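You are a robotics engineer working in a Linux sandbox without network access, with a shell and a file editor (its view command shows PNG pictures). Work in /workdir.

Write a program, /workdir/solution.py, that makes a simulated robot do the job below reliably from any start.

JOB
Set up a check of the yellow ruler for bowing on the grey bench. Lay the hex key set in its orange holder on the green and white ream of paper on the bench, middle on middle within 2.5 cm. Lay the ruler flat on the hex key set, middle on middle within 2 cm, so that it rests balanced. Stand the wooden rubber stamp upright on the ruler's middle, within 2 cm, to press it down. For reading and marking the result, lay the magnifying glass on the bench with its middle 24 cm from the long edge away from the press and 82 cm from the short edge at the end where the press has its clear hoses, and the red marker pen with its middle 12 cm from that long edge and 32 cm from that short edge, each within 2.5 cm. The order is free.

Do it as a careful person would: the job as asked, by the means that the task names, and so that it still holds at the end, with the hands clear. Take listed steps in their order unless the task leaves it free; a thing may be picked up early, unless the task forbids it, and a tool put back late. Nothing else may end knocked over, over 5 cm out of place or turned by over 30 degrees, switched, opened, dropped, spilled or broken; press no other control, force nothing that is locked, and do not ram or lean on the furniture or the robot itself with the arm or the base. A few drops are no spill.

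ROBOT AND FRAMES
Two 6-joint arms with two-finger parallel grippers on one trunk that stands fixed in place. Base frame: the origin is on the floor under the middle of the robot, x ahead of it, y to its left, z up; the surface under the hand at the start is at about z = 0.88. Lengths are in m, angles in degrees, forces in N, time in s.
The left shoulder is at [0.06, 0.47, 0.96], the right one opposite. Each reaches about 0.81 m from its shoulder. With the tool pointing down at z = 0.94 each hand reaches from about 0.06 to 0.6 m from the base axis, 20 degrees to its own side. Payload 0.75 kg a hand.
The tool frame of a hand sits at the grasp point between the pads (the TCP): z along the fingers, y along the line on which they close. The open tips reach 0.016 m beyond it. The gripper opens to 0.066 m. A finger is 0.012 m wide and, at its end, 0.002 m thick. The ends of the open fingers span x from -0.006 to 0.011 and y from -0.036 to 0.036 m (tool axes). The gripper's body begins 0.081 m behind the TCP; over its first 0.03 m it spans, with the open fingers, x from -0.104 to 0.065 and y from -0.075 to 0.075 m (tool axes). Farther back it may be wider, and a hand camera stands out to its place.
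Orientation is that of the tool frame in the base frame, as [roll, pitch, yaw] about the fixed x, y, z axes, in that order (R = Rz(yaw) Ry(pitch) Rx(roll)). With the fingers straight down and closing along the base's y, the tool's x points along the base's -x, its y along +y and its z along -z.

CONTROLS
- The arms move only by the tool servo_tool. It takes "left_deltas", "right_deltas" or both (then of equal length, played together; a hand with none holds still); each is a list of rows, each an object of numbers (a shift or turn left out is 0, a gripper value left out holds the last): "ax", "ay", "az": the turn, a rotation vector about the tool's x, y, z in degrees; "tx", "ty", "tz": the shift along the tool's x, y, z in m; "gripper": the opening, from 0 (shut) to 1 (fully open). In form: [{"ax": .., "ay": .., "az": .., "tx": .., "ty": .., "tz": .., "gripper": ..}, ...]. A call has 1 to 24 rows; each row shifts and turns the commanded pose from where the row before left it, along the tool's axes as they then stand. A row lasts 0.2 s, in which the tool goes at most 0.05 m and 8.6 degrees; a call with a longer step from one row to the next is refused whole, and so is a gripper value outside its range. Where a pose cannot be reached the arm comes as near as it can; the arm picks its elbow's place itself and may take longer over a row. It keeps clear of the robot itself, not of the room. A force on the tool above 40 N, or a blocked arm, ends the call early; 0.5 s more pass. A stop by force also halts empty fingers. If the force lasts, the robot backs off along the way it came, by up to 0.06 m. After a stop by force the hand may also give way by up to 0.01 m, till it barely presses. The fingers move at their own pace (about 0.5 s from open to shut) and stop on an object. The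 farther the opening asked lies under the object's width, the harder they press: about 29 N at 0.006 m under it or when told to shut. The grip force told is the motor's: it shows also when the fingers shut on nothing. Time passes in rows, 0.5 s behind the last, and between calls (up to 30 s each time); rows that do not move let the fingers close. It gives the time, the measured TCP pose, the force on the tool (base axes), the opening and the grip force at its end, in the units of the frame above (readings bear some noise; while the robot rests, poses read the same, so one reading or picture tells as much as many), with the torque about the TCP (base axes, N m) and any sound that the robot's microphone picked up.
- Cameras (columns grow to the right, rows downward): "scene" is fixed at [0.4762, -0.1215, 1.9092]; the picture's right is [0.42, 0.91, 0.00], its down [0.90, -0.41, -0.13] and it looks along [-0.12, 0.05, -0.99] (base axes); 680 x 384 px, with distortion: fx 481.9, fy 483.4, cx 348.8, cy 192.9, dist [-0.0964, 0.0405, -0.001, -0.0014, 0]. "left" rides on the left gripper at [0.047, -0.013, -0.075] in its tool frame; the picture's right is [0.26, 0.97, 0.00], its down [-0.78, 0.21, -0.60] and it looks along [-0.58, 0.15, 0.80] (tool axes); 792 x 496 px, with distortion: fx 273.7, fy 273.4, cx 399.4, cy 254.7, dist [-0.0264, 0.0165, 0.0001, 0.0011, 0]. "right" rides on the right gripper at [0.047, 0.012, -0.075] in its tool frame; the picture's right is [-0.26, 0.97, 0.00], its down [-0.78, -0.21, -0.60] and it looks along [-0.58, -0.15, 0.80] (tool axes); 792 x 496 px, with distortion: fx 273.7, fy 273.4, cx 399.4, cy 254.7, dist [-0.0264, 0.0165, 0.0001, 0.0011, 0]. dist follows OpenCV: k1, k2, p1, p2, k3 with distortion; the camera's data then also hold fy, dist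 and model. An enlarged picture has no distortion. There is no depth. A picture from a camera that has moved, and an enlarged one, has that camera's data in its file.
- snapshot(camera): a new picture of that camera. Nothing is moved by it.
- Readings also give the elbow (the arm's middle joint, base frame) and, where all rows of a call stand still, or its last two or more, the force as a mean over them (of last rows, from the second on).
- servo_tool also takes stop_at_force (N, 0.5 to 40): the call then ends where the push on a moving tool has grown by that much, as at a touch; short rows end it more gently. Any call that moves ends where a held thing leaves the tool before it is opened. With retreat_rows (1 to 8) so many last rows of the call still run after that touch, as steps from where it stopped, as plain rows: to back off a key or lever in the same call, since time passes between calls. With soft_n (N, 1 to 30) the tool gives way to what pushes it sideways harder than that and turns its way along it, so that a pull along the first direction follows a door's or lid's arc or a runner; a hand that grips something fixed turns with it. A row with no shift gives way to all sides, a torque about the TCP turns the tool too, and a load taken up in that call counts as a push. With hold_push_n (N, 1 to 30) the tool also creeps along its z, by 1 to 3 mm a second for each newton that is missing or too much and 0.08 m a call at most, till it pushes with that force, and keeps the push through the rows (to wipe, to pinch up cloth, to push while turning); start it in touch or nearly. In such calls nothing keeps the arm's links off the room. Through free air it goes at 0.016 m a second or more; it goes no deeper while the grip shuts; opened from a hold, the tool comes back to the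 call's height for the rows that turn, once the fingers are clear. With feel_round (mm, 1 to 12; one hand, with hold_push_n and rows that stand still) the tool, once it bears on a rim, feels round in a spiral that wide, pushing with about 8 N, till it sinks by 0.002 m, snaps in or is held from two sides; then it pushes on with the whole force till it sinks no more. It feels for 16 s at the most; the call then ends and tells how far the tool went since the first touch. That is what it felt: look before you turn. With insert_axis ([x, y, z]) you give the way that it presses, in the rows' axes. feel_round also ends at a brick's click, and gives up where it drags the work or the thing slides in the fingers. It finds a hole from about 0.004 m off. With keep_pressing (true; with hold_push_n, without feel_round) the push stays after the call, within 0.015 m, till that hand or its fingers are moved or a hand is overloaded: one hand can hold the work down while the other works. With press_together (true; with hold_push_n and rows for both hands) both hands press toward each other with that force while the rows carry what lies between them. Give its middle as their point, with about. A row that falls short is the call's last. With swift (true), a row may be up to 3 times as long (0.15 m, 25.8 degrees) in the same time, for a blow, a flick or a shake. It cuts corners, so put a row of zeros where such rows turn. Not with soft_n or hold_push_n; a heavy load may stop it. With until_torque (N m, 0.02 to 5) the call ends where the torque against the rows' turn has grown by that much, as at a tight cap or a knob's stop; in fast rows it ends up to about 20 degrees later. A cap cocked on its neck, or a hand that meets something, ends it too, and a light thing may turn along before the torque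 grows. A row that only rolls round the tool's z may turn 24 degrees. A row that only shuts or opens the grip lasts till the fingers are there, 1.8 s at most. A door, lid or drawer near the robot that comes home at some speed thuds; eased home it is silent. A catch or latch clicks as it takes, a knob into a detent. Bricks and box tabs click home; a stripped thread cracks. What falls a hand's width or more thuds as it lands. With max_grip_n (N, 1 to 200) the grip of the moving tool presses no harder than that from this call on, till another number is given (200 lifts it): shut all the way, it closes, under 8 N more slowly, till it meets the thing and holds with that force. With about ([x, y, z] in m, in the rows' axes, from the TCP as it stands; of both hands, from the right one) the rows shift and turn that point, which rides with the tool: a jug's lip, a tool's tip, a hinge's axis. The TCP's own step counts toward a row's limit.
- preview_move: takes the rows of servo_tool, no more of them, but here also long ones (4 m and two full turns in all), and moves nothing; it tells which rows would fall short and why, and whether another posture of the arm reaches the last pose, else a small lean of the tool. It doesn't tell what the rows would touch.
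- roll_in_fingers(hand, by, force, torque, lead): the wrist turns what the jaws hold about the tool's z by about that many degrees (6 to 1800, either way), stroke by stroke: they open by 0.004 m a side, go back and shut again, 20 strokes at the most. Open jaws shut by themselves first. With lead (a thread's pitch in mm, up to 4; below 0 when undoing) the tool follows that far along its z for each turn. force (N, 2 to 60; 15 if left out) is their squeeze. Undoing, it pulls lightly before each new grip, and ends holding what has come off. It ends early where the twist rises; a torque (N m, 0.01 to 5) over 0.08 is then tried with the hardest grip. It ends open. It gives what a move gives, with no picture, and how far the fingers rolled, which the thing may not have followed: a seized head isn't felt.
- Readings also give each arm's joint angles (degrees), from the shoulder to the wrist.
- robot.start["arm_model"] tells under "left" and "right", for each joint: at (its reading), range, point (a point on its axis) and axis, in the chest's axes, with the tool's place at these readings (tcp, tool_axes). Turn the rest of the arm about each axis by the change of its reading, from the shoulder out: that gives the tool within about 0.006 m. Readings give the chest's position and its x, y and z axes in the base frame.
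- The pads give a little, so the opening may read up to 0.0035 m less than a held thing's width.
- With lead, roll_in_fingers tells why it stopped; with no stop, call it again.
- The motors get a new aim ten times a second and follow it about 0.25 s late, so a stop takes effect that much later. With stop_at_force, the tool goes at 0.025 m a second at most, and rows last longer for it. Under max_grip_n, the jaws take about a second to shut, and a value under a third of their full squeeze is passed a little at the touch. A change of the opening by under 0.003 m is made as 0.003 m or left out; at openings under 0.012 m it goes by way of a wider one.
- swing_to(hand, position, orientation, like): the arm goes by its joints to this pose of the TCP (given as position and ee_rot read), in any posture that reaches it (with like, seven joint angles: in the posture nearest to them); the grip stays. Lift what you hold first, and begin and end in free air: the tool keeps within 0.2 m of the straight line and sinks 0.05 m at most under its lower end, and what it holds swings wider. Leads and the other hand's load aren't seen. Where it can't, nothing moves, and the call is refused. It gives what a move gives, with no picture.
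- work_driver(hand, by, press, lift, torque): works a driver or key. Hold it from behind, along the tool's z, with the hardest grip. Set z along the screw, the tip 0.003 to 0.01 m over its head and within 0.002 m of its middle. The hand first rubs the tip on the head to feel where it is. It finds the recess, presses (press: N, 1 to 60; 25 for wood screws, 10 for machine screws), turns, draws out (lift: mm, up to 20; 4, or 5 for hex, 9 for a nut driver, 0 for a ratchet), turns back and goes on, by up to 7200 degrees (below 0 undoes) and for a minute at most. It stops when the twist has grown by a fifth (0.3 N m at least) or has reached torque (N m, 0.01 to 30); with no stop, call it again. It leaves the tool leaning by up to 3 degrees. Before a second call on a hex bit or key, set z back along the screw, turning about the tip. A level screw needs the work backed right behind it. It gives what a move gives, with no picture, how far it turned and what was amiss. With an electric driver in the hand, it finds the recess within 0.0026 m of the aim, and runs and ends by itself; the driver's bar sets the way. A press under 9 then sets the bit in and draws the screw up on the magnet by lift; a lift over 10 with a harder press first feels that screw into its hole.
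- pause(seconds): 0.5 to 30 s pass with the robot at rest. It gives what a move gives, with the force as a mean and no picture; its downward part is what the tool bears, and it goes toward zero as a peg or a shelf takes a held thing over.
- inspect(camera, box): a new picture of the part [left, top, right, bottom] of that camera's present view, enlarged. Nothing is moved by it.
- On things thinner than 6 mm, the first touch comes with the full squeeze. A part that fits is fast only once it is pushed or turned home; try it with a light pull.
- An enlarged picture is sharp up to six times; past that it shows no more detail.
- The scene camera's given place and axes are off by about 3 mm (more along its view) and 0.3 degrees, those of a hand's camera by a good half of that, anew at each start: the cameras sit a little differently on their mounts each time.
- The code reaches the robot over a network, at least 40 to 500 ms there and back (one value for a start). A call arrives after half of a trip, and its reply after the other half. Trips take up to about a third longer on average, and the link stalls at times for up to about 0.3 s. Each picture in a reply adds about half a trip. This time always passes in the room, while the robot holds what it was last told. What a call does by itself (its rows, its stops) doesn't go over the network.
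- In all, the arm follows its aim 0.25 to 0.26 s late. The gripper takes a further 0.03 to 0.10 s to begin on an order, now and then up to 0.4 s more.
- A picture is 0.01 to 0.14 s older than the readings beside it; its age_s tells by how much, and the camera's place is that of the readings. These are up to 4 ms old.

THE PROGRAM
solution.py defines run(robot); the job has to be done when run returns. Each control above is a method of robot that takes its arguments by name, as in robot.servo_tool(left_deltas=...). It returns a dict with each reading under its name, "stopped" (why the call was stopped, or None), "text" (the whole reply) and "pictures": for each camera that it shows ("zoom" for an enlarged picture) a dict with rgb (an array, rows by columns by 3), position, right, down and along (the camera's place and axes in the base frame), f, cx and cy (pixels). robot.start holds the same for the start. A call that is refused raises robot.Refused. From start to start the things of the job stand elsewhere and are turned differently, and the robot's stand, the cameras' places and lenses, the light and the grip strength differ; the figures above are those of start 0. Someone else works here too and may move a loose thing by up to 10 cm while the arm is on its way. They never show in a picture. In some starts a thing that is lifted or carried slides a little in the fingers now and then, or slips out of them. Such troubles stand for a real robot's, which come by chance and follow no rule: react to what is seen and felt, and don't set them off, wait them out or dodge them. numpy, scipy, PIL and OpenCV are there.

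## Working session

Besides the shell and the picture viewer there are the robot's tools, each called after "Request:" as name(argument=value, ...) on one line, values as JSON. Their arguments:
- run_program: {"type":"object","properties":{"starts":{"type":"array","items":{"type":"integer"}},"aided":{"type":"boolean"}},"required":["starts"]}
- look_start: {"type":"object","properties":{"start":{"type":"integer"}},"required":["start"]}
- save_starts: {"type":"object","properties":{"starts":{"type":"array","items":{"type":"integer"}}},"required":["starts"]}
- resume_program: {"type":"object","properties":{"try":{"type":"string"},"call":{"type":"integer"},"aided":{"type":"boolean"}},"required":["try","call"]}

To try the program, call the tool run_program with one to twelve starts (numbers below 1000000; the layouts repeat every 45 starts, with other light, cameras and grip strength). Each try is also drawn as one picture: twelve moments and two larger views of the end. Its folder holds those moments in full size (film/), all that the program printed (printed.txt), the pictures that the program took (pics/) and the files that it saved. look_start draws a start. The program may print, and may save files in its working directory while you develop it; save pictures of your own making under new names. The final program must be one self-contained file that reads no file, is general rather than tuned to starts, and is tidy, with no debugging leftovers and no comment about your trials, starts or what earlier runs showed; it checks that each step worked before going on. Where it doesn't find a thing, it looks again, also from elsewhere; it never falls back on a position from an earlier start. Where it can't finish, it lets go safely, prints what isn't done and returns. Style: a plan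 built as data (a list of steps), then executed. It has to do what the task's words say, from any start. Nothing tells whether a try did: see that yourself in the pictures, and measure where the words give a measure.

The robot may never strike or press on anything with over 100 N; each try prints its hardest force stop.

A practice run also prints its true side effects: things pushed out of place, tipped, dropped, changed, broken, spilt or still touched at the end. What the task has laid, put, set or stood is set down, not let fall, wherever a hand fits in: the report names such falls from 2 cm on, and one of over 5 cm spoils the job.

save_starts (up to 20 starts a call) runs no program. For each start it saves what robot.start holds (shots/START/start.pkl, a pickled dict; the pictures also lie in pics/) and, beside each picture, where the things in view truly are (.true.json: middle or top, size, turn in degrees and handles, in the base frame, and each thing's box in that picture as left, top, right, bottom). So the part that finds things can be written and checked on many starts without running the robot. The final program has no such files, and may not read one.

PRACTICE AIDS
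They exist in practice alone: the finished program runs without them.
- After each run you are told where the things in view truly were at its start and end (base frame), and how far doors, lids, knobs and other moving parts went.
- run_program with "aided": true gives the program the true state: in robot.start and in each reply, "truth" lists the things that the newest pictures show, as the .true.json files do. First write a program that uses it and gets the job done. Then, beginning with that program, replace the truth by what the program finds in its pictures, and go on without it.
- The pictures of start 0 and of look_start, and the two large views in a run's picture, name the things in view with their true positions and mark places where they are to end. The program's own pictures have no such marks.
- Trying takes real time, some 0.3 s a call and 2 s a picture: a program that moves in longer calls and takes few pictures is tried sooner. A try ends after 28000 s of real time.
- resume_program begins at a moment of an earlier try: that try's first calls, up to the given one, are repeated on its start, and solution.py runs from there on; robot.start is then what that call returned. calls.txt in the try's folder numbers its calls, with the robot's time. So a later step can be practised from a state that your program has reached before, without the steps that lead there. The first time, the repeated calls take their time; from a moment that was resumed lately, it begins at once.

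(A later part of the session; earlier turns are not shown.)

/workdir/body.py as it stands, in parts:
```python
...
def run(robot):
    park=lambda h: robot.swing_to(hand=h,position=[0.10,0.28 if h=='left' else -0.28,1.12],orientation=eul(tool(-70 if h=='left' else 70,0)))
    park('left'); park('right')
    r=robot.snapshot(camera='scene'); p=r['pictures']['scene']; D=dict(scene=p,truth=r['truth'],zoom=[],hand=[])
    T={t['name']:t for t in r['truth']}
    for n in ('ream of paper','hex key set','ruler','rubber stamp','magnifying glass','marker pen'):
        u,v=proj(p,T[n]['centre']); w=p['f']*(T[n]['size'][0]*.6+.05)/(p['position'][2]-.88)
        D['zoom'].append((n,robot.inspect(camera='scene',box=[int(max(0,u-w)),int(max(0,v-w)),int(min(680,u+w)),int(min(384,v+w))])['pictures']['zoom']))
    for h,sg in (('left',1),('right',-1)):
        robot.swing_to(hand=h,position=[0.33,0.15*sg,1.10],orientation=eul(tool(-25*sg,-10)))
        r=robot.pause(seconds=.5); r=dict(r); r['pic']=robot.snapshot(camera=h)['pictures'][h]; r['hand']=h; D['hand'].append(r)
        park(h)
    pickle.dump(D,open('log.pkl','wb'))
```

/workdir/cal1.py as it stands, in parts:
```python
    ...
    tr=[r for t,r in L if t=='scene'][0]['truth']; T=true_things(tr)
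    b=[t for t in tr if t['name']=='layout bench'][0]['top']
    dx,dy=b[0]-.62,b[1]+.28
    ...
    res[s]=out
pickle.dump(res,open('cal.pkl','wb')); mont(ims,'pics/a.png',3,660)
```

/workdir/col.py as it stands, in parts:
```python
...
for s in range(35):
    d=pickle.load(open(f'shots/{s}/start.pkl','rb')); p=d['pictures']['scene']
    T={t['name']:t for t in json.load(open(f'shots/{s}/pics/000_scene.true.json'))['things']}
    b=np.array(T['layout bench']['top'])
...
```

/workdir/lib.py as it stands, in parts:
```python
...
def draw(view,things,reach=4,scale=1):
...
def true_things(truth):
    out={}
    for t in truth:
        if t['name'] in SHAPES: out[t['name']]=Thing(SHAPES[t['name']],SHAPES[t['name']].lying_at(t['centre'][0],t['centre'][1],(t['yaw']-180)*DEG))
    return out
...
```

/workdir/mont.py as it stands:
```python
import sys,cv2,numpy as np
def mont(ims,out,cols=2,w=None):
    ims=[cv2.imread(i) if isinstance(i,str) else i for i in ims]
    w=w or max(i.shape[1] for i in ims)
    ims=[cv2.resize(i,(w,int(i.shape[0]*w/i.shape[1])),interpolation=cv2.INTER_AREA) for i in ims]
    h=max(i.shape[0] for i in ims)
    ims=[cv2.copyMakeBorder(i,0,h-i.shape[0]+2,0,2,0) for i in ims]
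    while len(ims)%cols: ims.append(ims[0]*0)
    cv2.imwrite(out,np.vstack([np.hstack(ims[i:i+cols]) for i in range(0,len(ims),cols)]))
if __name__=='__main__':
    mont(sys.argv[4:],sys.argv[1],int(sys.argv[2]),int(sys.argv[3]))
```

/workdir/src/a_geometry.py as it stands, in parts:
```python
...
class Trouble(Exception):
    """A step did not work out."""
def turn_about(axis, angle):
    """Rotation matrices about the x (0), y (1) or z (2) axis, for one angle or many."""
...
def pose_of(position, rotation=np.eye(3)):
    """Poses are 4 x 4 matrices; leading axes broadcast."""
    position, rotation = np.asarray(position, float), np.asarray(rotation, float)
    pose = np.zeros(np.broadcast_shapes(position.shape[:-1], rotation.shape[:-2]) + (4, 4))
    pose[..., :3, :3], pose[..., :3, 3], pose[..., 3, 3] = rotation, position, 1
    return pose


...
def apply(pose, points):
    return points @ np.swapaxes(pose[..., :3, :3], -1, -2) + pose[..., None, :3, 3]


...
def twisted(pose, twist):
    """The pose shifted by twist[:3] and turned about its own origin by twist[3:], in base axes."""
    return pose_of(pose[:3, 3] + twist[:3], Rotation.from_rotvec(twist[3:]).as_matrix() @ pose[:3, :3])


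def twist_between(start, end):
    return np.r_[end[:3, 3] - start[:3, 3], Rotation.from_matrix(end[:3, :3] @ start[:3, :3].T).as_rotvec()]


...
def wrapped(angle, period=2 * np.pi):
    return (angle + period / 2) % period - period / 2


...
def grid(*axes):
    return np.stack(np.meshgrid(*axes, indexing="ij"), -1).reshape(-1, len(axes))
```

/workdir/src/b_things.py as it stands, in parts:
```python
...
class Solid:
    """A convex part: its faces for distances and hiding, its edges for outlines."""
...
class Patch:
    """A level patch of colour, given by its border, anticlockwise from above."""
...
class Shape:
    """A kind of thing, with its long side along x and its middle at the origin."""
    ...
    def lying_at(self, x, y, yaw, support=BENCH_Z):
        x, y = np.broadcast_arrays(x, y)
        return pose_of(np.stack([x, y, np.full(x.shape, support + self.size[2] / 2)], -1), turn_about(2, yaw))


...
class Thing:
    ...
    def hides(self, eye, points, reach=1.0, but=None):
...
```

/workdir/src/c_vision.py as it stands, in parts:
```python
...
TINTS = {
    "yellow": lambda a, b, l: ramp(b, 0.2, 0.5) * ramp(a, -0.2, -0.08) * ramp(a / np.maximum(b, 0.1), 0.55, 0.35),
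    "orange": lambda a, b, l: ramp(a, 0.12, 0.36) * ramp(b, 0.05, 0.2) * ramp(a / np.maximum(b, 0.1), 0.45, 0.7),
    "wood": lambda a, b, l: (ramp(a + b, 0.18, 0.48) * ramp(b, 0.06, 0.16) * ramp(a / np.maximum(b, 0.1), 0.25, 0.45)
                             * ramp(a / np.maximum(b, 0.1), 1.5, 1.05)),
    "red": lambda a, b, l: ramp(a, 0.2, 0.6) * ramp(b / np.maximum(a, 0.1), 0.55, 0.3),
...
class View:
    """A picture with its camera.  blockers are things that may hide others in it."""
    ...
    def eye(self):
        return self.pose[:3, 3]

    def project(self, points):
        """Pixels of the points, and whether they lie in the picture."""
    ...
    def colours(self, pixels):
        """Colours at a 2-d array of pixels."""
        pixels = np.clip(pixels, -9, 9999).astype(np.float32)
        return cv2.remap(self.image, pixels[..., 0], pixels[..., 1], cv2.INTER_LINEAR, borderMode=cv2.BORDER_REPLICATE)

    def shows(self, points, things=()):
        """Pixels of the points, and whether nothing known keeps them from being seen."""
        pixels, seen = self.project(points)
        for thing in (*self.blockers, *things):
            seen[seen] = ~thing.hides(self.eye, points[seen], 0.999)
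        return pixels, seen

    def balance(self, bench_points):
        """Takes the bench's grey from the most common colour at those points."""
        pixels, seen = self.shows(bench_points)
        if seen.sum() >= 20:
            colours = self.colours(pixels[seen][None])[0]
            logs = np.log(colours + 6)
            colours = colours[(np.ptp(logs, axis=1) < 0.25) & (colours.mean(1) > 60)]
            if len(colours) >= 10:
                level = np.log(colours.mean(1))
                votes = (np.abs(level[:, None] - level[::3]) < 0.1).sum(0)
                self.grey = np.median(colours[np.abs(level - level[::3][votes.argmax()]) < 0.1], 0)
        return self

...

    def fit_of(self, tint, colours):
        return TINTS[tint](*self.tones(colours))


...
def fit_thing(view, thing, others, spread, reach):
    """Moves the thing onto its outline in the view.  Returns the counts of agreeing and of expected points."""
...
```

```bash
cd /workdir
python3 - <<'E'
import re
p='src/c_vision.py'; s=open(p).read()
s=s.replace('''    def balance(self, bench_points):
        """Takes the bench's grey from the most common colour at those points."""
        pixels, seen = self.shows(bench_points)
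''','''    def balance(self, bench_points, things=()):
        """Takes the bench's grey from the most common colour at those points."""
        pixels, seen = self.shows(bench_points, things)
''')
s=s.replace('''    def fit_of(self, tint, colours):
''','''    def tones_at(self, points):
        """Tones at a 2-d array of points, and whether those lie in the picture."""
        pixels, inside = self.project(points)
        return np.array(self.tones(self.colours(pixels))), inside

    def fit_of(self, tint, colours):
''')
open(p,'w').write(s)
E
cat > src/d_scene.py <<'E'

# --------------------------------------------------------------------------------------- scene

CELL = 0.0025
MAP_X, MAP_Y = np.arange(0.05, 1.0, CELL), np.arange(-0.95, 0.9, CELL)
MAP = grid(MAP_X, MAP_Y, [BENCH_Z]).reshape(len(MAP_X), len(MAP_Y), 3)
CLUTTER_HEIGHT = 0.032


def resting_spread(shift, turn):
    """Covariance of a thing that may have slid and turned on its support."""
    return np.diag([shift, shift, 0, 0, 0, turn]) ** 2


def like_bench(tones):
    return (np.abs(tones[2]) < 0.22) & (np.abs(tones[0]) + np.abs(tones[1]) < 0.1)


def find_edge(view, outward, places, span):
    """The first line, going outward over the places, along which the bench's grey ends.
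    Returns the angle of its outward normal, its distance from the origin and the share of it that shows."""
    across, along = np.arange(*places, CELL), np.arange(*span, 0.01)
    best = (outward, 0.0, 0.0)
    for angle in outward + DEG * np.array(sorted(np.arange(-8, 8.1, 0.5), key=abs)):
        points = grid(across, along, [BENCH_Z]) @ turn_about(2, angle).T
        tones, inside = view.tones_at(points.reshape(len(across), len(along), 3))
        grey = like_bench(tones) & inside
        usable = grey[:-4] & inside[4:]
        step = np.linalg.norm((tones[:, 4:] - tones[:, :-4]) * np.array([2, 2, 1])[:, None, None], axis=0)
        share = (usable & (step > 0.1)).sum(1) / np.maximum(usable.sum(1), 25)
        back_to_grey = np.array([grey[k + 6:k + 30].sum() / max(inside[k + 6:k + 30].sum(), 1) for k in range(len(share))])
        lines = np.flatnonzero((share > 0.65) & (back_to_grey < 0.5))
        if len(lines) and share[lines[0]:lines[0] + 4].max() > best[2] + 0.03:
            best = (angle, across[lines[0] + 3], share[lines[0]:lines[0] + 4].max())
    if best[2] == 0:
        raise Trouble("an edge of the bench is not to be seen")
    angle, distance, _ = best
    across = distance + np.arange(-0.012, 0.012, 0.0005)
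    points = grid(across, along, [BENCH_Z]) @ turn_about(2, angle).T
    tones, inside = view.tones_at(points.reshape(len(across), len(along), 3))
    level = cv2.GaussianBlur(np.exp(tones[2]), (1, 0), 0, sigmaY=2.5)
    slope = np.abs(np.gradient(level, axis=0))
    usable = like_bench(tones[:, 0]) & inside.all(0) & (slope.max(0) > 0.006)
    found, along = across[slope.argmax(0)][usable], along[usable]
    line = np.array([0, np.median(found)])
    for width in (0.004, 0.002, 0.001, 0.001):
        line = np.polyfit(along, found, 1, w=1 / (1 + ((found - np.polyval(line, along)) / width) ** 2))
    return angle - np.arctan(line[0]), line[1]


def templates(shape, rest, yaw):
    """Per tint, a map of the thing from above: plus just inside its outline, minus just outside."""
    half = int(np.linalg.norm(shape.size) / 2 / CELL) + 6
    masks = {}
    for part in shape.seen:
        cells = (part.corners @ (turn_about(2, yaw) @ rest).T)[:, 1::-1] / CELL + half
        cells = (cells * 16).round().astype(np.int32)
        mask = masks.setdefault(part.tint, np.zeros((2 * half + 1, 2 * half + 1), np.uint8))
        cv2.fillPoly(mask, [cv2.convexHull(cells)], 1, shift=4)
    maps = {}
    for tint, mask in masks.items():
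        inner = mask - cv2.erode(mask, np.ones((5, 5)))
        outer = cv2.dilate(mask, np.ones((9, 9))) - cv2.dilate(mask, np.ones((3, 3)))
        maps[tint] = (inner / inner.sum() - outer / outer.sum()).astype(np.float32) / len(masks)
    return maps


class Scene:
    """What is known of the bench and of what lies on it."""

    def __init__(self, robot):
        self.robot = robot
        self.things, self.cards, self.clutter = {}, [], []
        self.view = self.edges = None
        self.bench_points = grid(np.arange(0.35, 0.85, 0.02), np.arange(-0.7, 0.36, 0.02), [BENCH_Z])

    def look(self, blockers=()):
        self.view = View(self.robot.snapshot(camera="scene")["pictures"]["scene"], blockers)
        self.view.balance(self.bench_points, self.things.values())

    def zoom(self, points):
        """An enlarged view round those points, with the colours taken over from the whole view."""
        pixels = self.view.project(points)[0]
        margin = 0.05 * self.view.focal[0] / (self.view.eye[2] - BENCH_Z)
        low = np.clip(pixels.min(0) - margin, 0, self.view.size - 40)
        high = np.clip(pixels.max(0) + margin, low + 40, self.view.size)
        reply = self.robot.inspect(camera="scene", box=[int(v) for v in (*low, *high)])
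        view = View(reply["pictures"]["zoom"], self.view.blockers)
        (near, shown), (far, also) = view.project(MAP[::2, ::2]), self.view.project(MAP[::2, ::2])
        ratios = (view.colours(near) + 1)[shown & also] / (self.view.colours(far) + 1)[shown & also]
        view.grey = self.view.grey * (np.median(ratios, 0) if len(ratios) else 1)
        return view

    def measure_bench(self):
        """The robot stands at the long edge away from the press, whose hoses are at the left end."""
        near = find_edge(self.view, np.pi, (-0.45, -0.1), (-0.7, 1.2))
        left = find_edge(self.view, np.pi / 2, (0.2, 0.9), (near[1] - 0.62, near[1] - 0.02))
        self.edges = np.array([(np.cos(angle), np.sin(angle), distance) for angle, distance in (near, left)])
        inside = (self.from_edges(MAP[::8, ::8]) > 0.03) & (self.from_edges(MAP[::8, ::8]) < (0.65, 1.5))
        self.bench_points = MAP[::8, ::8][inside.all(-1)]

    def from_edges(self, points):
        """Distances from the long and from the short edge."""
        return self.edges[:, 2] - points[..., :2] @ self.edges[:, :2].T

    def bench_place(self, from_long, from_short):
        return np.linalg.solve(self.edges[:, :2], self.edges[:, 2] - (from_long, from_short))

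    def others(self, name=None):
        return [thing for key, thing in self.things.items() if key != name] + self.clutter

    def support_under(self, name, place):
        """Heights that the thing could rest at there, the likeliest first."""
        heights = [thing.top() for key, thing in self.things.items() if key in RESTS_ON.get(name, (REAM,))
                   and key != name and thing.distance(np.array([[*place[:2], thing.pose[2, 3]]]))[0] < 0.012]
        return sorted(heights, reverse=True) or [BENCH_Z]

    def guesses(self, name):
        """Rough poses at which the thing's colours show in the whole view, the best first."""
        shape = SHAPES[name]
        tones, inside = self.view.tones_at(MAP)
        on_bench = inside & (self.from_edges(MAP) > (-0.12 if name == RULER else -0.05, -0.05)).all(-1)
        fits = {part.tint: (TINTS[part.tint](*tones) * on_bench).astype(np.float32) for part in shape.seen}
        best, best_yaw = np.full(MAP.shape[:2], -1.0), np.zeros(MAP.shape[:2])
        step = 4 if name == RULER else 10
        for yaw in DEG * np.arange(0, 360 if name in (REAM, GLASS, MARKER) else 180, step):
            score = sum(cv2.filter2D(fits[tint], -1, kernel, borderType=cv2.BORDER_CONSTANT)
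                        for tint, kernel in templates(shape, np.eye(3), yaw).items())
            best_yaw[score > best], best = yaw, np.maximum(best, score)
        best[(self.from_edges(MAP) < -0.01).any(-1) | (self.from_edges(MAP)[..., 0] > 0.6)] = -1
        for _ in range(3):
            cell = np.unravel_index(best.argmax(), best.shape)
            if best[cell] < 0.12:
                return
            ray = (MAP[cell] - self.view.eye) / (BENCH_Z - self.view.eye[2])
            heights = {height for level in (0, 0.06, 0.1) for height in
                       self.support_under(name, MAP[cell] + ray * level)[:1]}
            for support in sorted(heights, reverse=True):
                seen_at = support + (shape.size[2] if name == REAM else shape.size[2] / 2)
                x, y, _ = MAP[cell] + ray * (seen_at - BENCH_Z)
                yield shape.lying_at(x, y, best_yaw[cell], support)
            best[np.linalg.norm(MAP - MAP[cell], axis=-1) < 0.05] = -1

    def refine(self, name, pose):
        """Fits the thing in an enlarged view.  Returns the share of its outline that agrees, and the thing."""
        shape, others = SHAPES[name], self.others(name)
        view = self.zoom(apply(pose, shape.corners))
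        reach = int(0.012 * view.focal[0] / (view.eye[2] - BENCH_Z))
        best = (0.0, None)
        for turn in (0, 45, 90, 135) if name == STAMP else (0,):
            thing = Thing(shape, twisted(pose, np.r_[0, 0, 0, 0, 0, turn * DEG]))
            agree, count = fit_thing(view, thing, others, resting_spread(0.02, 0.3), reach)
            level = thing.pose[2, 3] - shape.size[2] / 2
            if count >= 20 and np.isclose(self.support_under(name, thing.pose[:3, 3]), level, atol=0.002).any():
                best = max(best, (agree / count, thing), key=lambda pair: pair[0])
        return best

    def find(self, name):
        """Looks for the thing where it was last, then everywhere.  Tells whether it was found."""
        last = self.things.pop(name, None)
        best = self.refine(name, last.pose) if last else (0.0, None)
        if best[0] < 0.75:
            for pose in self.guesses(name):
                best = max(best, self.refine(name, pose), key=lambda pair: pair[0])
                if best[0] >= 0.75:
                    break
        if best[0] >= 0.5:
            self.things[name] = best[1]
        return name in self.things

    def survey_rest(self):
        """Cards serve as landmarks for the hand cameras; dark things that aren't of the job are in the way."""
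        tones, inside = self.view.tones_at(MAP)
        free = inside & ((self.from_edges(MAP) > 0.01) & (self.from_edges(MAP) < (0.66, 1.5))).all(-1)
        hidden = np.zeros(free.shape, np.uint8)
        for thing in self.things.values():
            hidden[::2, ::2] |= thing.hides(self.view.eye, MAP[::2, ::2].reshape(-1, 3)).reshape(hidden[::2, ::2].shape)
        free &= cv2.dilate(hidden, np.ones((7, 7))) == 0
        self.cards, self.clutter = [], []
        for tint in ("blue", "yellow", "dark"):
            mask = ((TINTS[tint](*tones) > 0.5) & free).astype(np.uint8)
            for border in cv2.findContours(mask, cv2.RETR_EXTERNAL, cv2.CHAIN_APPROX_SIMPLE)[0]:
                hull = cv2.approxPolyDP(cv2.convexHull(border), 1.5, True)[:, 0]
                corners = MAP[hull[:, 1], hull[:, 0], :2]
                area = cv2.contourArea(hull) * CELL ** 2
                if tint == "dark" and area > 0.002:
                    prism = np.vstack([np.c_[corners, np.full(len(corners), z)] for z in (0, CLUTTER_HEIGHT)])
                    self.clutter.append(Thing(Shape((0, 0, 0), [Solid(prism)]), pose_of(BENCH_Z * UP)))
                elif tint != "dark" and area > 0.005:
                    self.add_card(tint, corners)

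    def add_card(self, tint, corners):
        (x, y), size, yaw = cv2.minAreaRect(corners.astype(np.float32))
        half, pose = np.array(size) / 2, pose_of((x, y, BENCH_Z), turn_about(2, yaw * DEG))
        signs = np.array([(-1, -1), (1, -1), (1, 1), (-1, 1), (-1, -1)])
        view = self.zoom(apply(pose, np.c_[signs * half, np.zeros(5)]))
        for first, second in zip(signs, signs[1:]):
            side = Thing(Shape((*size, 0), [], [Patch(np.array([first, second]) * half, 0.0005, tint)]), pose)
            agree, count = fit_thing(view, side, self.others(), resting_spread(0.005, 0.03), 12)
            if agree > max(8, 0.8 * count):
                self.cards.append(side)


RESTS_ON = {REAM: (), RULER: (REAM, HEX), STAMP: (REAM, HEX, RULER)}

E
cat > t_scene.py <<'E'
from lib import *
import pickle,time,json,sys
from mont import mont
class Fake:
    def __init__(s,D): s.D=D; s.n=0
    def snapshot(s,camera): return {'pictures':{'scene':s.D['scene']}}
    def inspect(s,camera,box):
        s.n+=1; v=View(s.D['scene']); c=np.array([(box[0]+box[2])/2,(box[1]+box[3])/2])
        for n,z in s.D.get('zoom',[]):
            zz=View(z); cc=((zz.size/2-zz.centre)/zz.focal)*v.focal+v.centre
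            if np.linalg.norm(cc-c)<14 and n==s.name: return {'pictures':{'zoom':z}}
        return {'pictures':{'zoom':s.D['scene']}}
def data(src):
    if src=='runs':
        for s in (3,7,14,17,22,23,25,26): yield s,pickle.load(open(f'runs/011_start{s}/log.pkl','rb'))
    else:
        for s in range(35): yield s,dict(scene=pickle.load(open(f'shots/{s}/start.pkl','rb'))['pictures']['scene'],truth=json.load(open(f'shots/{s}/pics/000_scene.true.json'))['things'])
def survey(D):
    F=Fake(D); S=Scene(F); S.look(); S.measure_bench()
    for n in SHAPES: F.name=n; S.find(n)
    F.name=None; S.survey_rest(); return S,F
if __name__=='__main__':
    ims=[]
    for s,D in data(sys.argv[1]):
        t0=time.time()
        try: S,F=survey(D)
        except Trouble as e: print(s,e); continue
        T=true_things(D['truth']); b=[t for t in D['truth'] if t['name']=='layout bench'][0]['top']
        bias=S.things[REAM].pose[:2,3]-T[REAM].pose[:2,3]
        o=f"{s:2d} bias{(bias*1e3).round()} goals"+''.join(str(((S.bench_place(a,c)-bias-(b[0]-.35+a,b[1]+.8-c))*1e3).round()) for a,c in ((.24,.82),(.12,.32)))
        for n in SHAPES:
            if n not in S.things: o+=f' {n[:3]}:MISSING'; continue
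            e=twist_between(T[n].pose,S.things[n].pose)
            o+=f" {n[:3]}:{(e[0]-bias[0])*1e3:.0f},{(e[1]-bias[1])*1e3:.0f},{wrapped(e[5],np.pi)/DEG:.0f}"+('Z!' if abs(e[2])>.001 else '')
        print(o,F.n,len(S.cards),len(S.clutter),round(time.time()-t0,1))
        if len(ims)<4: S.view.blockers=S.clutter; ims.append(draw(S.view,list(S.things.values())+S.cards))
    mont(ims,'pics/a.png',2)
E
python3 t_scene.py runs
```

```text
3 an edge of the bench is not to be seen
 7 bias[-0.  1.] goals[1. 3.][0. 3.] rea:0,0,0 hex:-1,2,1 rul:-0,0,0 rub:1,-1,-0 mag:2,-0,-0 mar:-1,1,0 8 8 1 4.6
14 an edge of the bench is not to be seen
17 bias[-3. -4.] goals[-3. -1.][-3. -1.] rea:0,0,-0 hex:1,1,0 rul:-0,-0,-0 rub:-116,404,-6Z! mag:1,-0,-1 mar:1,-0,-0 8 7 2 4.3
22 bias[-1.  3.] goals[1. 1.][-1.  1.] rea:0,0,-0 hex:-0,-1,0 rul:0,-1,0 rub:1,-2,-0 mag:2,-2,-0 mar:-1,-2,-0 8 7 2 4.5
23 an edge of the bench is not to be seen
25 an edge of the bench is not to be seen
26 an edge of the bench is not to be seen
```

```bash
cd /workdir; cat > t2.py <<'E'
from t_scene import *
ims=[]
for s,D in data('runs'):
    if s not in (3,14,23,25,26,17): continue
    F=Fake(D); S=Scene(F); S.look()
    tones,ins=S.view.tones_at(MAP); g=like_bench(tones)&ins
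    im=S.view.colours(S.view.project(MAP)[0])[:,:,::-1].astype('u1')*ins[...,None]
    im[g]=im[g]*0.7+[0,60,0]
    ims.append(np.ascontiguousarray(im))
    for a in ((np.pi, (-0.45, -0.1), (-0.7, 1.2)),(np.pi/2,(0.2,.9),(-.87,-.29))):
        try: print(s,find_edge(S.view,*a))
        except Trouble: print(s,a[0],'fail')
mont(ims,'pics/a.png',2)
E
python3 t2.py
```

```text
3 3.141592653589793 fail
3 1.5707963267948966 fail
14 3.141592653589793 fail
14 (np.float64(1.5669471383870595), np.float64(0.4720258805539436))
17 (np.float64(3.1429072550996406), np.float64(-0.21431115402616643))
17 (np.float64(1.5691313826636808), np.float64(0.4655754373335222))
23 3.141592653589793 fail
23 (np.float64(1.57526433883981), np.float64(0.5567115298682112))
25 (np.float64(3.1426227764041434), np.float64(-0.22101260218859448))
25 1.5707963267948966 fail
26 (np.float64(3.1404536050401175), np.float64(-0.2687428067634675))
26 1.5707963267948966 fail
```

View /workdir/pics/a.png

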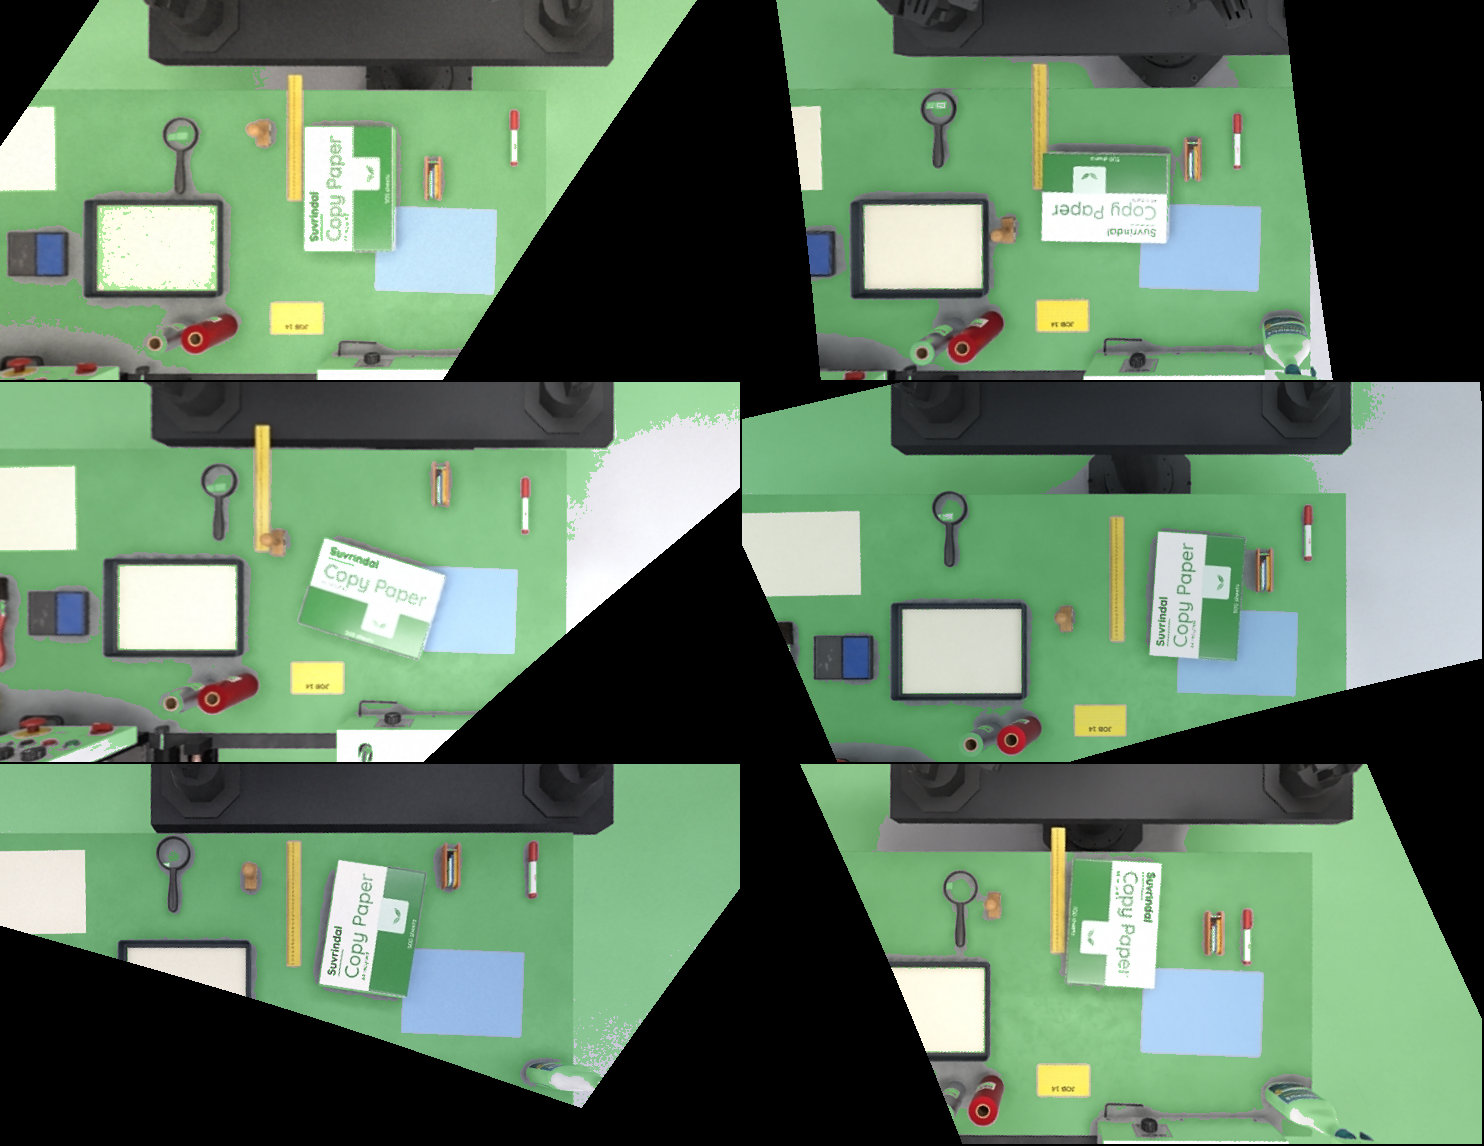

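```bash
cd /workdir; python3 - <<'E'
p='src/d_scene.py'; s=open(p).read()
a=s.index('def like_bench'); b=s.index('def templates')
s=s[:a]+'''def find_edge(view, outward, places, span):
    """The first line, going outward over the places, at which the bench's grey changes nearly all along.
    Returns the angle of its outward normal and its distance from the origin."""
    along = np.arange(*span, 0.004)

    def steps(angle, across, half):
        points = grid(across, along, [BENCH_Z]) @ turn_about(2, angle).T
        tones, inside = view.tones_at(points.reshape(len(across), len(along), 3))
        tones = np.array([cv2.blur(tone * gain, (5, 1)) for tone, gain in zip(tones, (2, 2, 1))])
        grey = np.abs(tones).max(0)[:-2 * half] < 0.4
        change = np.linalg.norm(tones[:, 2 * half:] - tones[:, :-2 * half], axis=0) * grey
        return across[half:-half], change, inside[:-2 * half] & inside[2 * half:]

    lines = []
    for angle in outward + DEG * np.arange(-8, 8.1, 0.5):
        across, change, shown = steps(angle, np.arange(*places, CELL), 2)
        lines += [(np.percentile(row[seen], 28), angle, place)
                  for row, seen, place in zip(change, shown, across) if seen.sum() > 25]
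    lines = np.array(lines).reshape(-1, 3)
    lines = lines[lines[:, 0] > 0.045]
    if not len(lines):
        raise Trouble("an edge of the bench is not to be seen")
    halfway = lines[:, 2] + (outward - lines[:, 1]) * np.mean(span)
    lines = lines[halfway < halfway.min() + 0.012]
    _, angle, distance = lines[lines[:, 0].argmax()]
    across, change, shown = steps(angle, distance + np.arange(-0.011, 0.011, 0.0005), 4)
    usable = shown.all(0) & (change.max(0) > 0.03) & (change.max(0) < 0.6)
    found, along = across[change.argmax(0)][usable], along[usable]
    line = np.array([0, distance])
    for width in (0.004, 0.002, 0.001, 0.001) if usable.sum() > 15 else ():
        line = np.polyfit(along, found, 1, w=1 / (1 + ((found - np.polyval(line, along)) / width) ** 2))
    return angle - np.arctan(line[0]), line[1]


'''+s[b:]
s=s.replace('''        near = find_edge(self.view, np.pi, (-0.45, -0.1), (-0.7, 1.2))
        left = find_edge(self.view, np.pi / 2, (0.2, 0.9), (near[1] - 0.62, near[1] - 0.02))
''','''        left = find_edge(self.view, np.pi / 2, (0.25, 0.9), (-0.8, -0.34))
        near = find_edge(self.view, np.pi, (-0.45, -0.1), (0.02 - left[1], 1.5 - left[1]))
        left = find_edge(self.view, np.pi / 2, (left[1] - 0.06, left[1] + 0.06), (near[1] - 0.55, near[1] - 0.02))
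''')
s=s.replace("RESTS_ON = {REAM: (), RULER: (REAM, HEX), STAMP: (REAM, HEX, RULER)}\n","").replace("CLUTTER_HEIGHT = 0.032\n","CLUTTER_HEIGHT = 0.032\nRESTS_ON = {RULER: (REAM, HEX), STAMP: (REAM, RULER)}\n")
s=s.rstrip()+'\n\n'
open(p,'w').write(s)
E
python3 t_scene.py runs; python3 t_scene.py shots
```

```text
 3 bias[ 3. -6.] goals[  -0. -121.][   2. -116.] rea:0,0,-0 hex:0,1,1 rul:-0,-0,-0 rub:130,415,-3 mag:0,-1,-1 mar:MISSING 12 8 2 5.6
 7 bias[-0.  1.] goals[1. 3.][-1.  3.] rea:0,0,0 hex:-1,2,1 rul:-0,0,0 rub:1,-1,-0 mag:2,-0,-0 mar:-1,1,0 8 8 1 5.2
14 bias[-2.  0.] goals[2. 0.][1. 1.] rea:0,0,-0 hex:-1,-1,-0 rul:1,-1,0 rub:-162,458,-20 mag:2,0,-0 mar:-2,-2,-0 8 8 2 5.3
17 bias[-3. -4.] goals[  -1. -119.][  -1. -112.] rea:0,0,-0 hex:1,1,0 rul:-0,-0,-0 rub:-124,396,-1 mag:1,-0,-1 mar:1,-0,-0 8 7 2 5.6
22 bias[-1.  3.] goals[   1. -117.][   1. -111.] rea:0,0,-0 hex:-0,-1,0 rul:0,-1,0 rub:1,-2,-0 mag:2,-2,-0 mar:-1,-2,-0 10 7 2 5.5
23 bias[ 6. -7.] goals[   3. -119.][   3. -110.] rea:0,0,0 hex:-0,-1,-0 rul:-0,2,0 rub:-102,489,1 mag:5,4,-0 mar:1,-4,-0 11 8 2 5.5
25 bias[1. 9.] goals[-0.  3.][-1.  3.] rea:0,0,0 hex:0,2,-1 rul:-1,2,-0 rub:-0,2,1 mag:2,4,-0 mar:0,2,-1 9 4 1 5.4
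26 bias[-0.  3.] goals[-1.  1.][-1.  1.] rea:0,0,-1 hex:1,0,-0 rul:-0,0,-0 rub:-1,-2,-0 mag:-0,-0,-0 mar:2,-1,-1 10 8 1 5.4
 0 bias[  1. -10.] goals[-2. -2.][ 1. -2.] rea:0,0,-0 hex:0,1,-0 rul:-1,2,-0 rub:-1,1,-0 mag:-1,2,-1 mar:0,-1,-0 7 4 4 4.8
1 an edge of the bench is not to be seen
2 an edge of the bench is not to be seen
 3 bias[ 4. -7.] goals[  -1. -120.][   1. -115.] rea:0,0,-0 hex:-1,0,0 rul:-0,0,-0 rub:-0,-2,1 mag:1,-0,-1 mar:MISSING 13 8 3 4.5
4 an edge of the bench is not to be seen
 5 bias[-1. -2.] goals[  -1. -118.][  -2. -111.] rea:0,0,0 hex:-2,2,-1 rul:-1,2,-0 rub:-0,1,2 mag:1,2,-0 mar:-0,0,-0 8 4 3 4.3
 6 bias[ 1. -0.] goals[-1.  0.][-2.  0.] rea:0,0,0 hex:-1,2,-1 rul:-1,1,0 rub:-0,0,-0 mag:1,1,-0 mar:-1,0,-0 7 4 5 4.0
 7 bias[1. 0.] goals[-1.  3.][-1.  3.] rea:0,0,1 hex:-1,2,-0 rul:-1,-0,0 rub:-0,-1,2 mag:2,-1,0 mar:-1,1,-0 8 8 2 3.9
8 an edge of the bench is not to be seen
 9 bias[-6. -1.] goals[-0. -1.][ 0. -0.] rea:0,0,-0 hex:-1,1,-0 rul:-1,2,0 rub:-1,0,-1 mag:0,3,-1 mar:0,-0,-0 8 8 2 4.0
10 an edge of the bench is not to be seen
11 bias[ 5. -2.] goals[ 3. -2.][ 1. -3.] rea:0,0,0 hex:-3,1,-1 rul:0,3,0 rub:1,2,2 mag:4,5,0 mar:0,-1,0 9 4 3 4.2
12 bias[-2. -2.] goals[ 1. -2.][ 0. -2.] rea:0,0,0 hex:-1,-0,-0 rul:0,1,0 rub:1,-1,1 mag:3,2,-0 mar:1,-1,-0 11 8 4 4.3
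13 bias[ 1. 12.] goals[-1.  4.][-4.  4.] rea:0,0,-0 hex:-4,3,-0 rul:-1,1,-0 rub:-1,1,-2 mag:2,0,-0 mar:-2,3,-0 10 7 1 4.0
14 bias[-1. -0.] goals[1. 1.][-0.  1.] rea:0,0,0 hex:-0,-2,-0 rul:0,-1,0 rub:-158,460,-0 mag:179,-122,-83 mar:-2,-2,-0 9 8 3 4.0
15 bias[ 0. -0.] goals[ 2. -1.][-0. -2.] rea:0,0,0 hex:-3,2,-1 rul:0,2,0 rub:0,1,5 mag:3,3,-0 mar:-1,-1,-0 7 4 3 4.1
16 bias[0. 3.] goals[0. 1.][1. 1.] rea:0,0,-0 hex:-2,2,-0 rul:-0,1,-0 rub:-1,-1,0 mag:0,1,-0 mar:-0,1,-0 9 3 3 3.9
17 bias[-2. -5.] goals[  -1. -119.][  -1. -113.] rea:0,0,-0 hex:-1,-0,-1 rul:-1,-1,-0 rub:-0,-5,0 mag:1,-0,-1 mar:1,-0,-0 13 7 4 4.0
18 bias[-6. -4.] goals[ 1. -4.][-0. -4.] rea:0,0,-0 hex:-2,-1,-1 rul:0,-0,0 rub:68,493,1 mag:3,0,-0 mar:-0,-3,0 10 7 5 4.1
19 an edge of the bench is not to be seen
20 bias[-7.  0.] goals[2. 4.][0. 4.] rea:0,0,0 hex:-0,1,0 rul:3,-1,0 rub:3,-3,5 mag:5,-2,-0 mar:MISSING 12 8 6 4.2
21 an edge of the bench is not to be seen
22 an edge of the bench is not to be seen
23 bias[ 6. -8.] goals[   4. -118.][   4. -109.] rea:0,0,0 hex:-1,1,-1 rul:1,2,0 rub:1,1,0 mag:4,4,-1 mar:0,-3,0 8 8 2 4.2
24 bias[-5. -2.] goals[  -1. -122.][   1. -119.] rea:0,0,-0 hex:-1,3,-1 rul:-1,1,-0 rub:-0,-0,1 mag:0,0,-1 mar:1,1,-0 7 4 1 4.2
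25 bias[-0.  8.] goals[1. 3.][0. 4.] rea:0,0,0 hex:-1,3,-0 rul:-0,2,-0 rub:-1,2,2 mag:3,4,-1 mar:-0,3,-1 11 4 2 4.3
26 an edge of the bench is not to be seen
27 bias[-5. -0.] goals[   1. -113.][  -1. -103.] rea:0,0,-0 hex:-3,0,-0 rul:-0,-2,0 rub:1,-4,4 mag:3,-3,-0 mar:-4,-1,0 9 8 4 4.2
28 bias[-5. -6.] goals[-1.  2.][1. 2.] rea:0,0,-0 hex:1,2,-1 rul:-0,1,-0 rub:0,-1,1 mag:-0,-0,-1 mar:1,1,-1 7 4 3 3.9
29 bias[3. 5.] goals[   1. -123.][   2. -118.] rea:0,0,-0 hex:-0,-2,-0 rul:-1,1,-0 rub:0,-0,5 mag:1,4,-1 mar:MISSING 10 8 4 4.8
30 bias[-0.  2.] goals[2. 1.][2. 1.] rea:0,0,0 hex:-0,1,0 rul:0,1,-0 rub:0,-1,-1 mag:3,3,-1 mar:360,-1308,-12 12 4 5 5.2
31 bias[-3. -5.] goals[  -1. -119.][   1. -115.] rea:0,0,-0 hex:0,2,-0 rul:0,-0,-0 rub:114,466,1 mag:0,-1,-1 mar:1,1,-0 7 4 3 5.0
32 bias[ 1. -3.] goals[-1. -2.][ 1. -2.] rea:0,0,-0 hex:1,-1,-0 rul:-1,-1,-0 rub:-1,-2,4 mag:0,-1,-1 mar:1,-2,-0 8 8 3 5.1
33 bias[-4. -5.] goals[ 3. -0.][ 0. -1.] rea:0,0,0 hex:-2,2,-1 rul:1,1,0 rub:2,2,-1 mag:4,0,0 mar:-1,0,0 8 8 2 5.2
34 bias[-1. -2.] goals[   1. -122.][   0. -118.] rea:0,0,-0 hex:-1,-0,-0 rul:0,-1,0 rub:1,-3,1 mag:3,-0,-0 mar:-1,-2,-0 8 7 3 5.3
```

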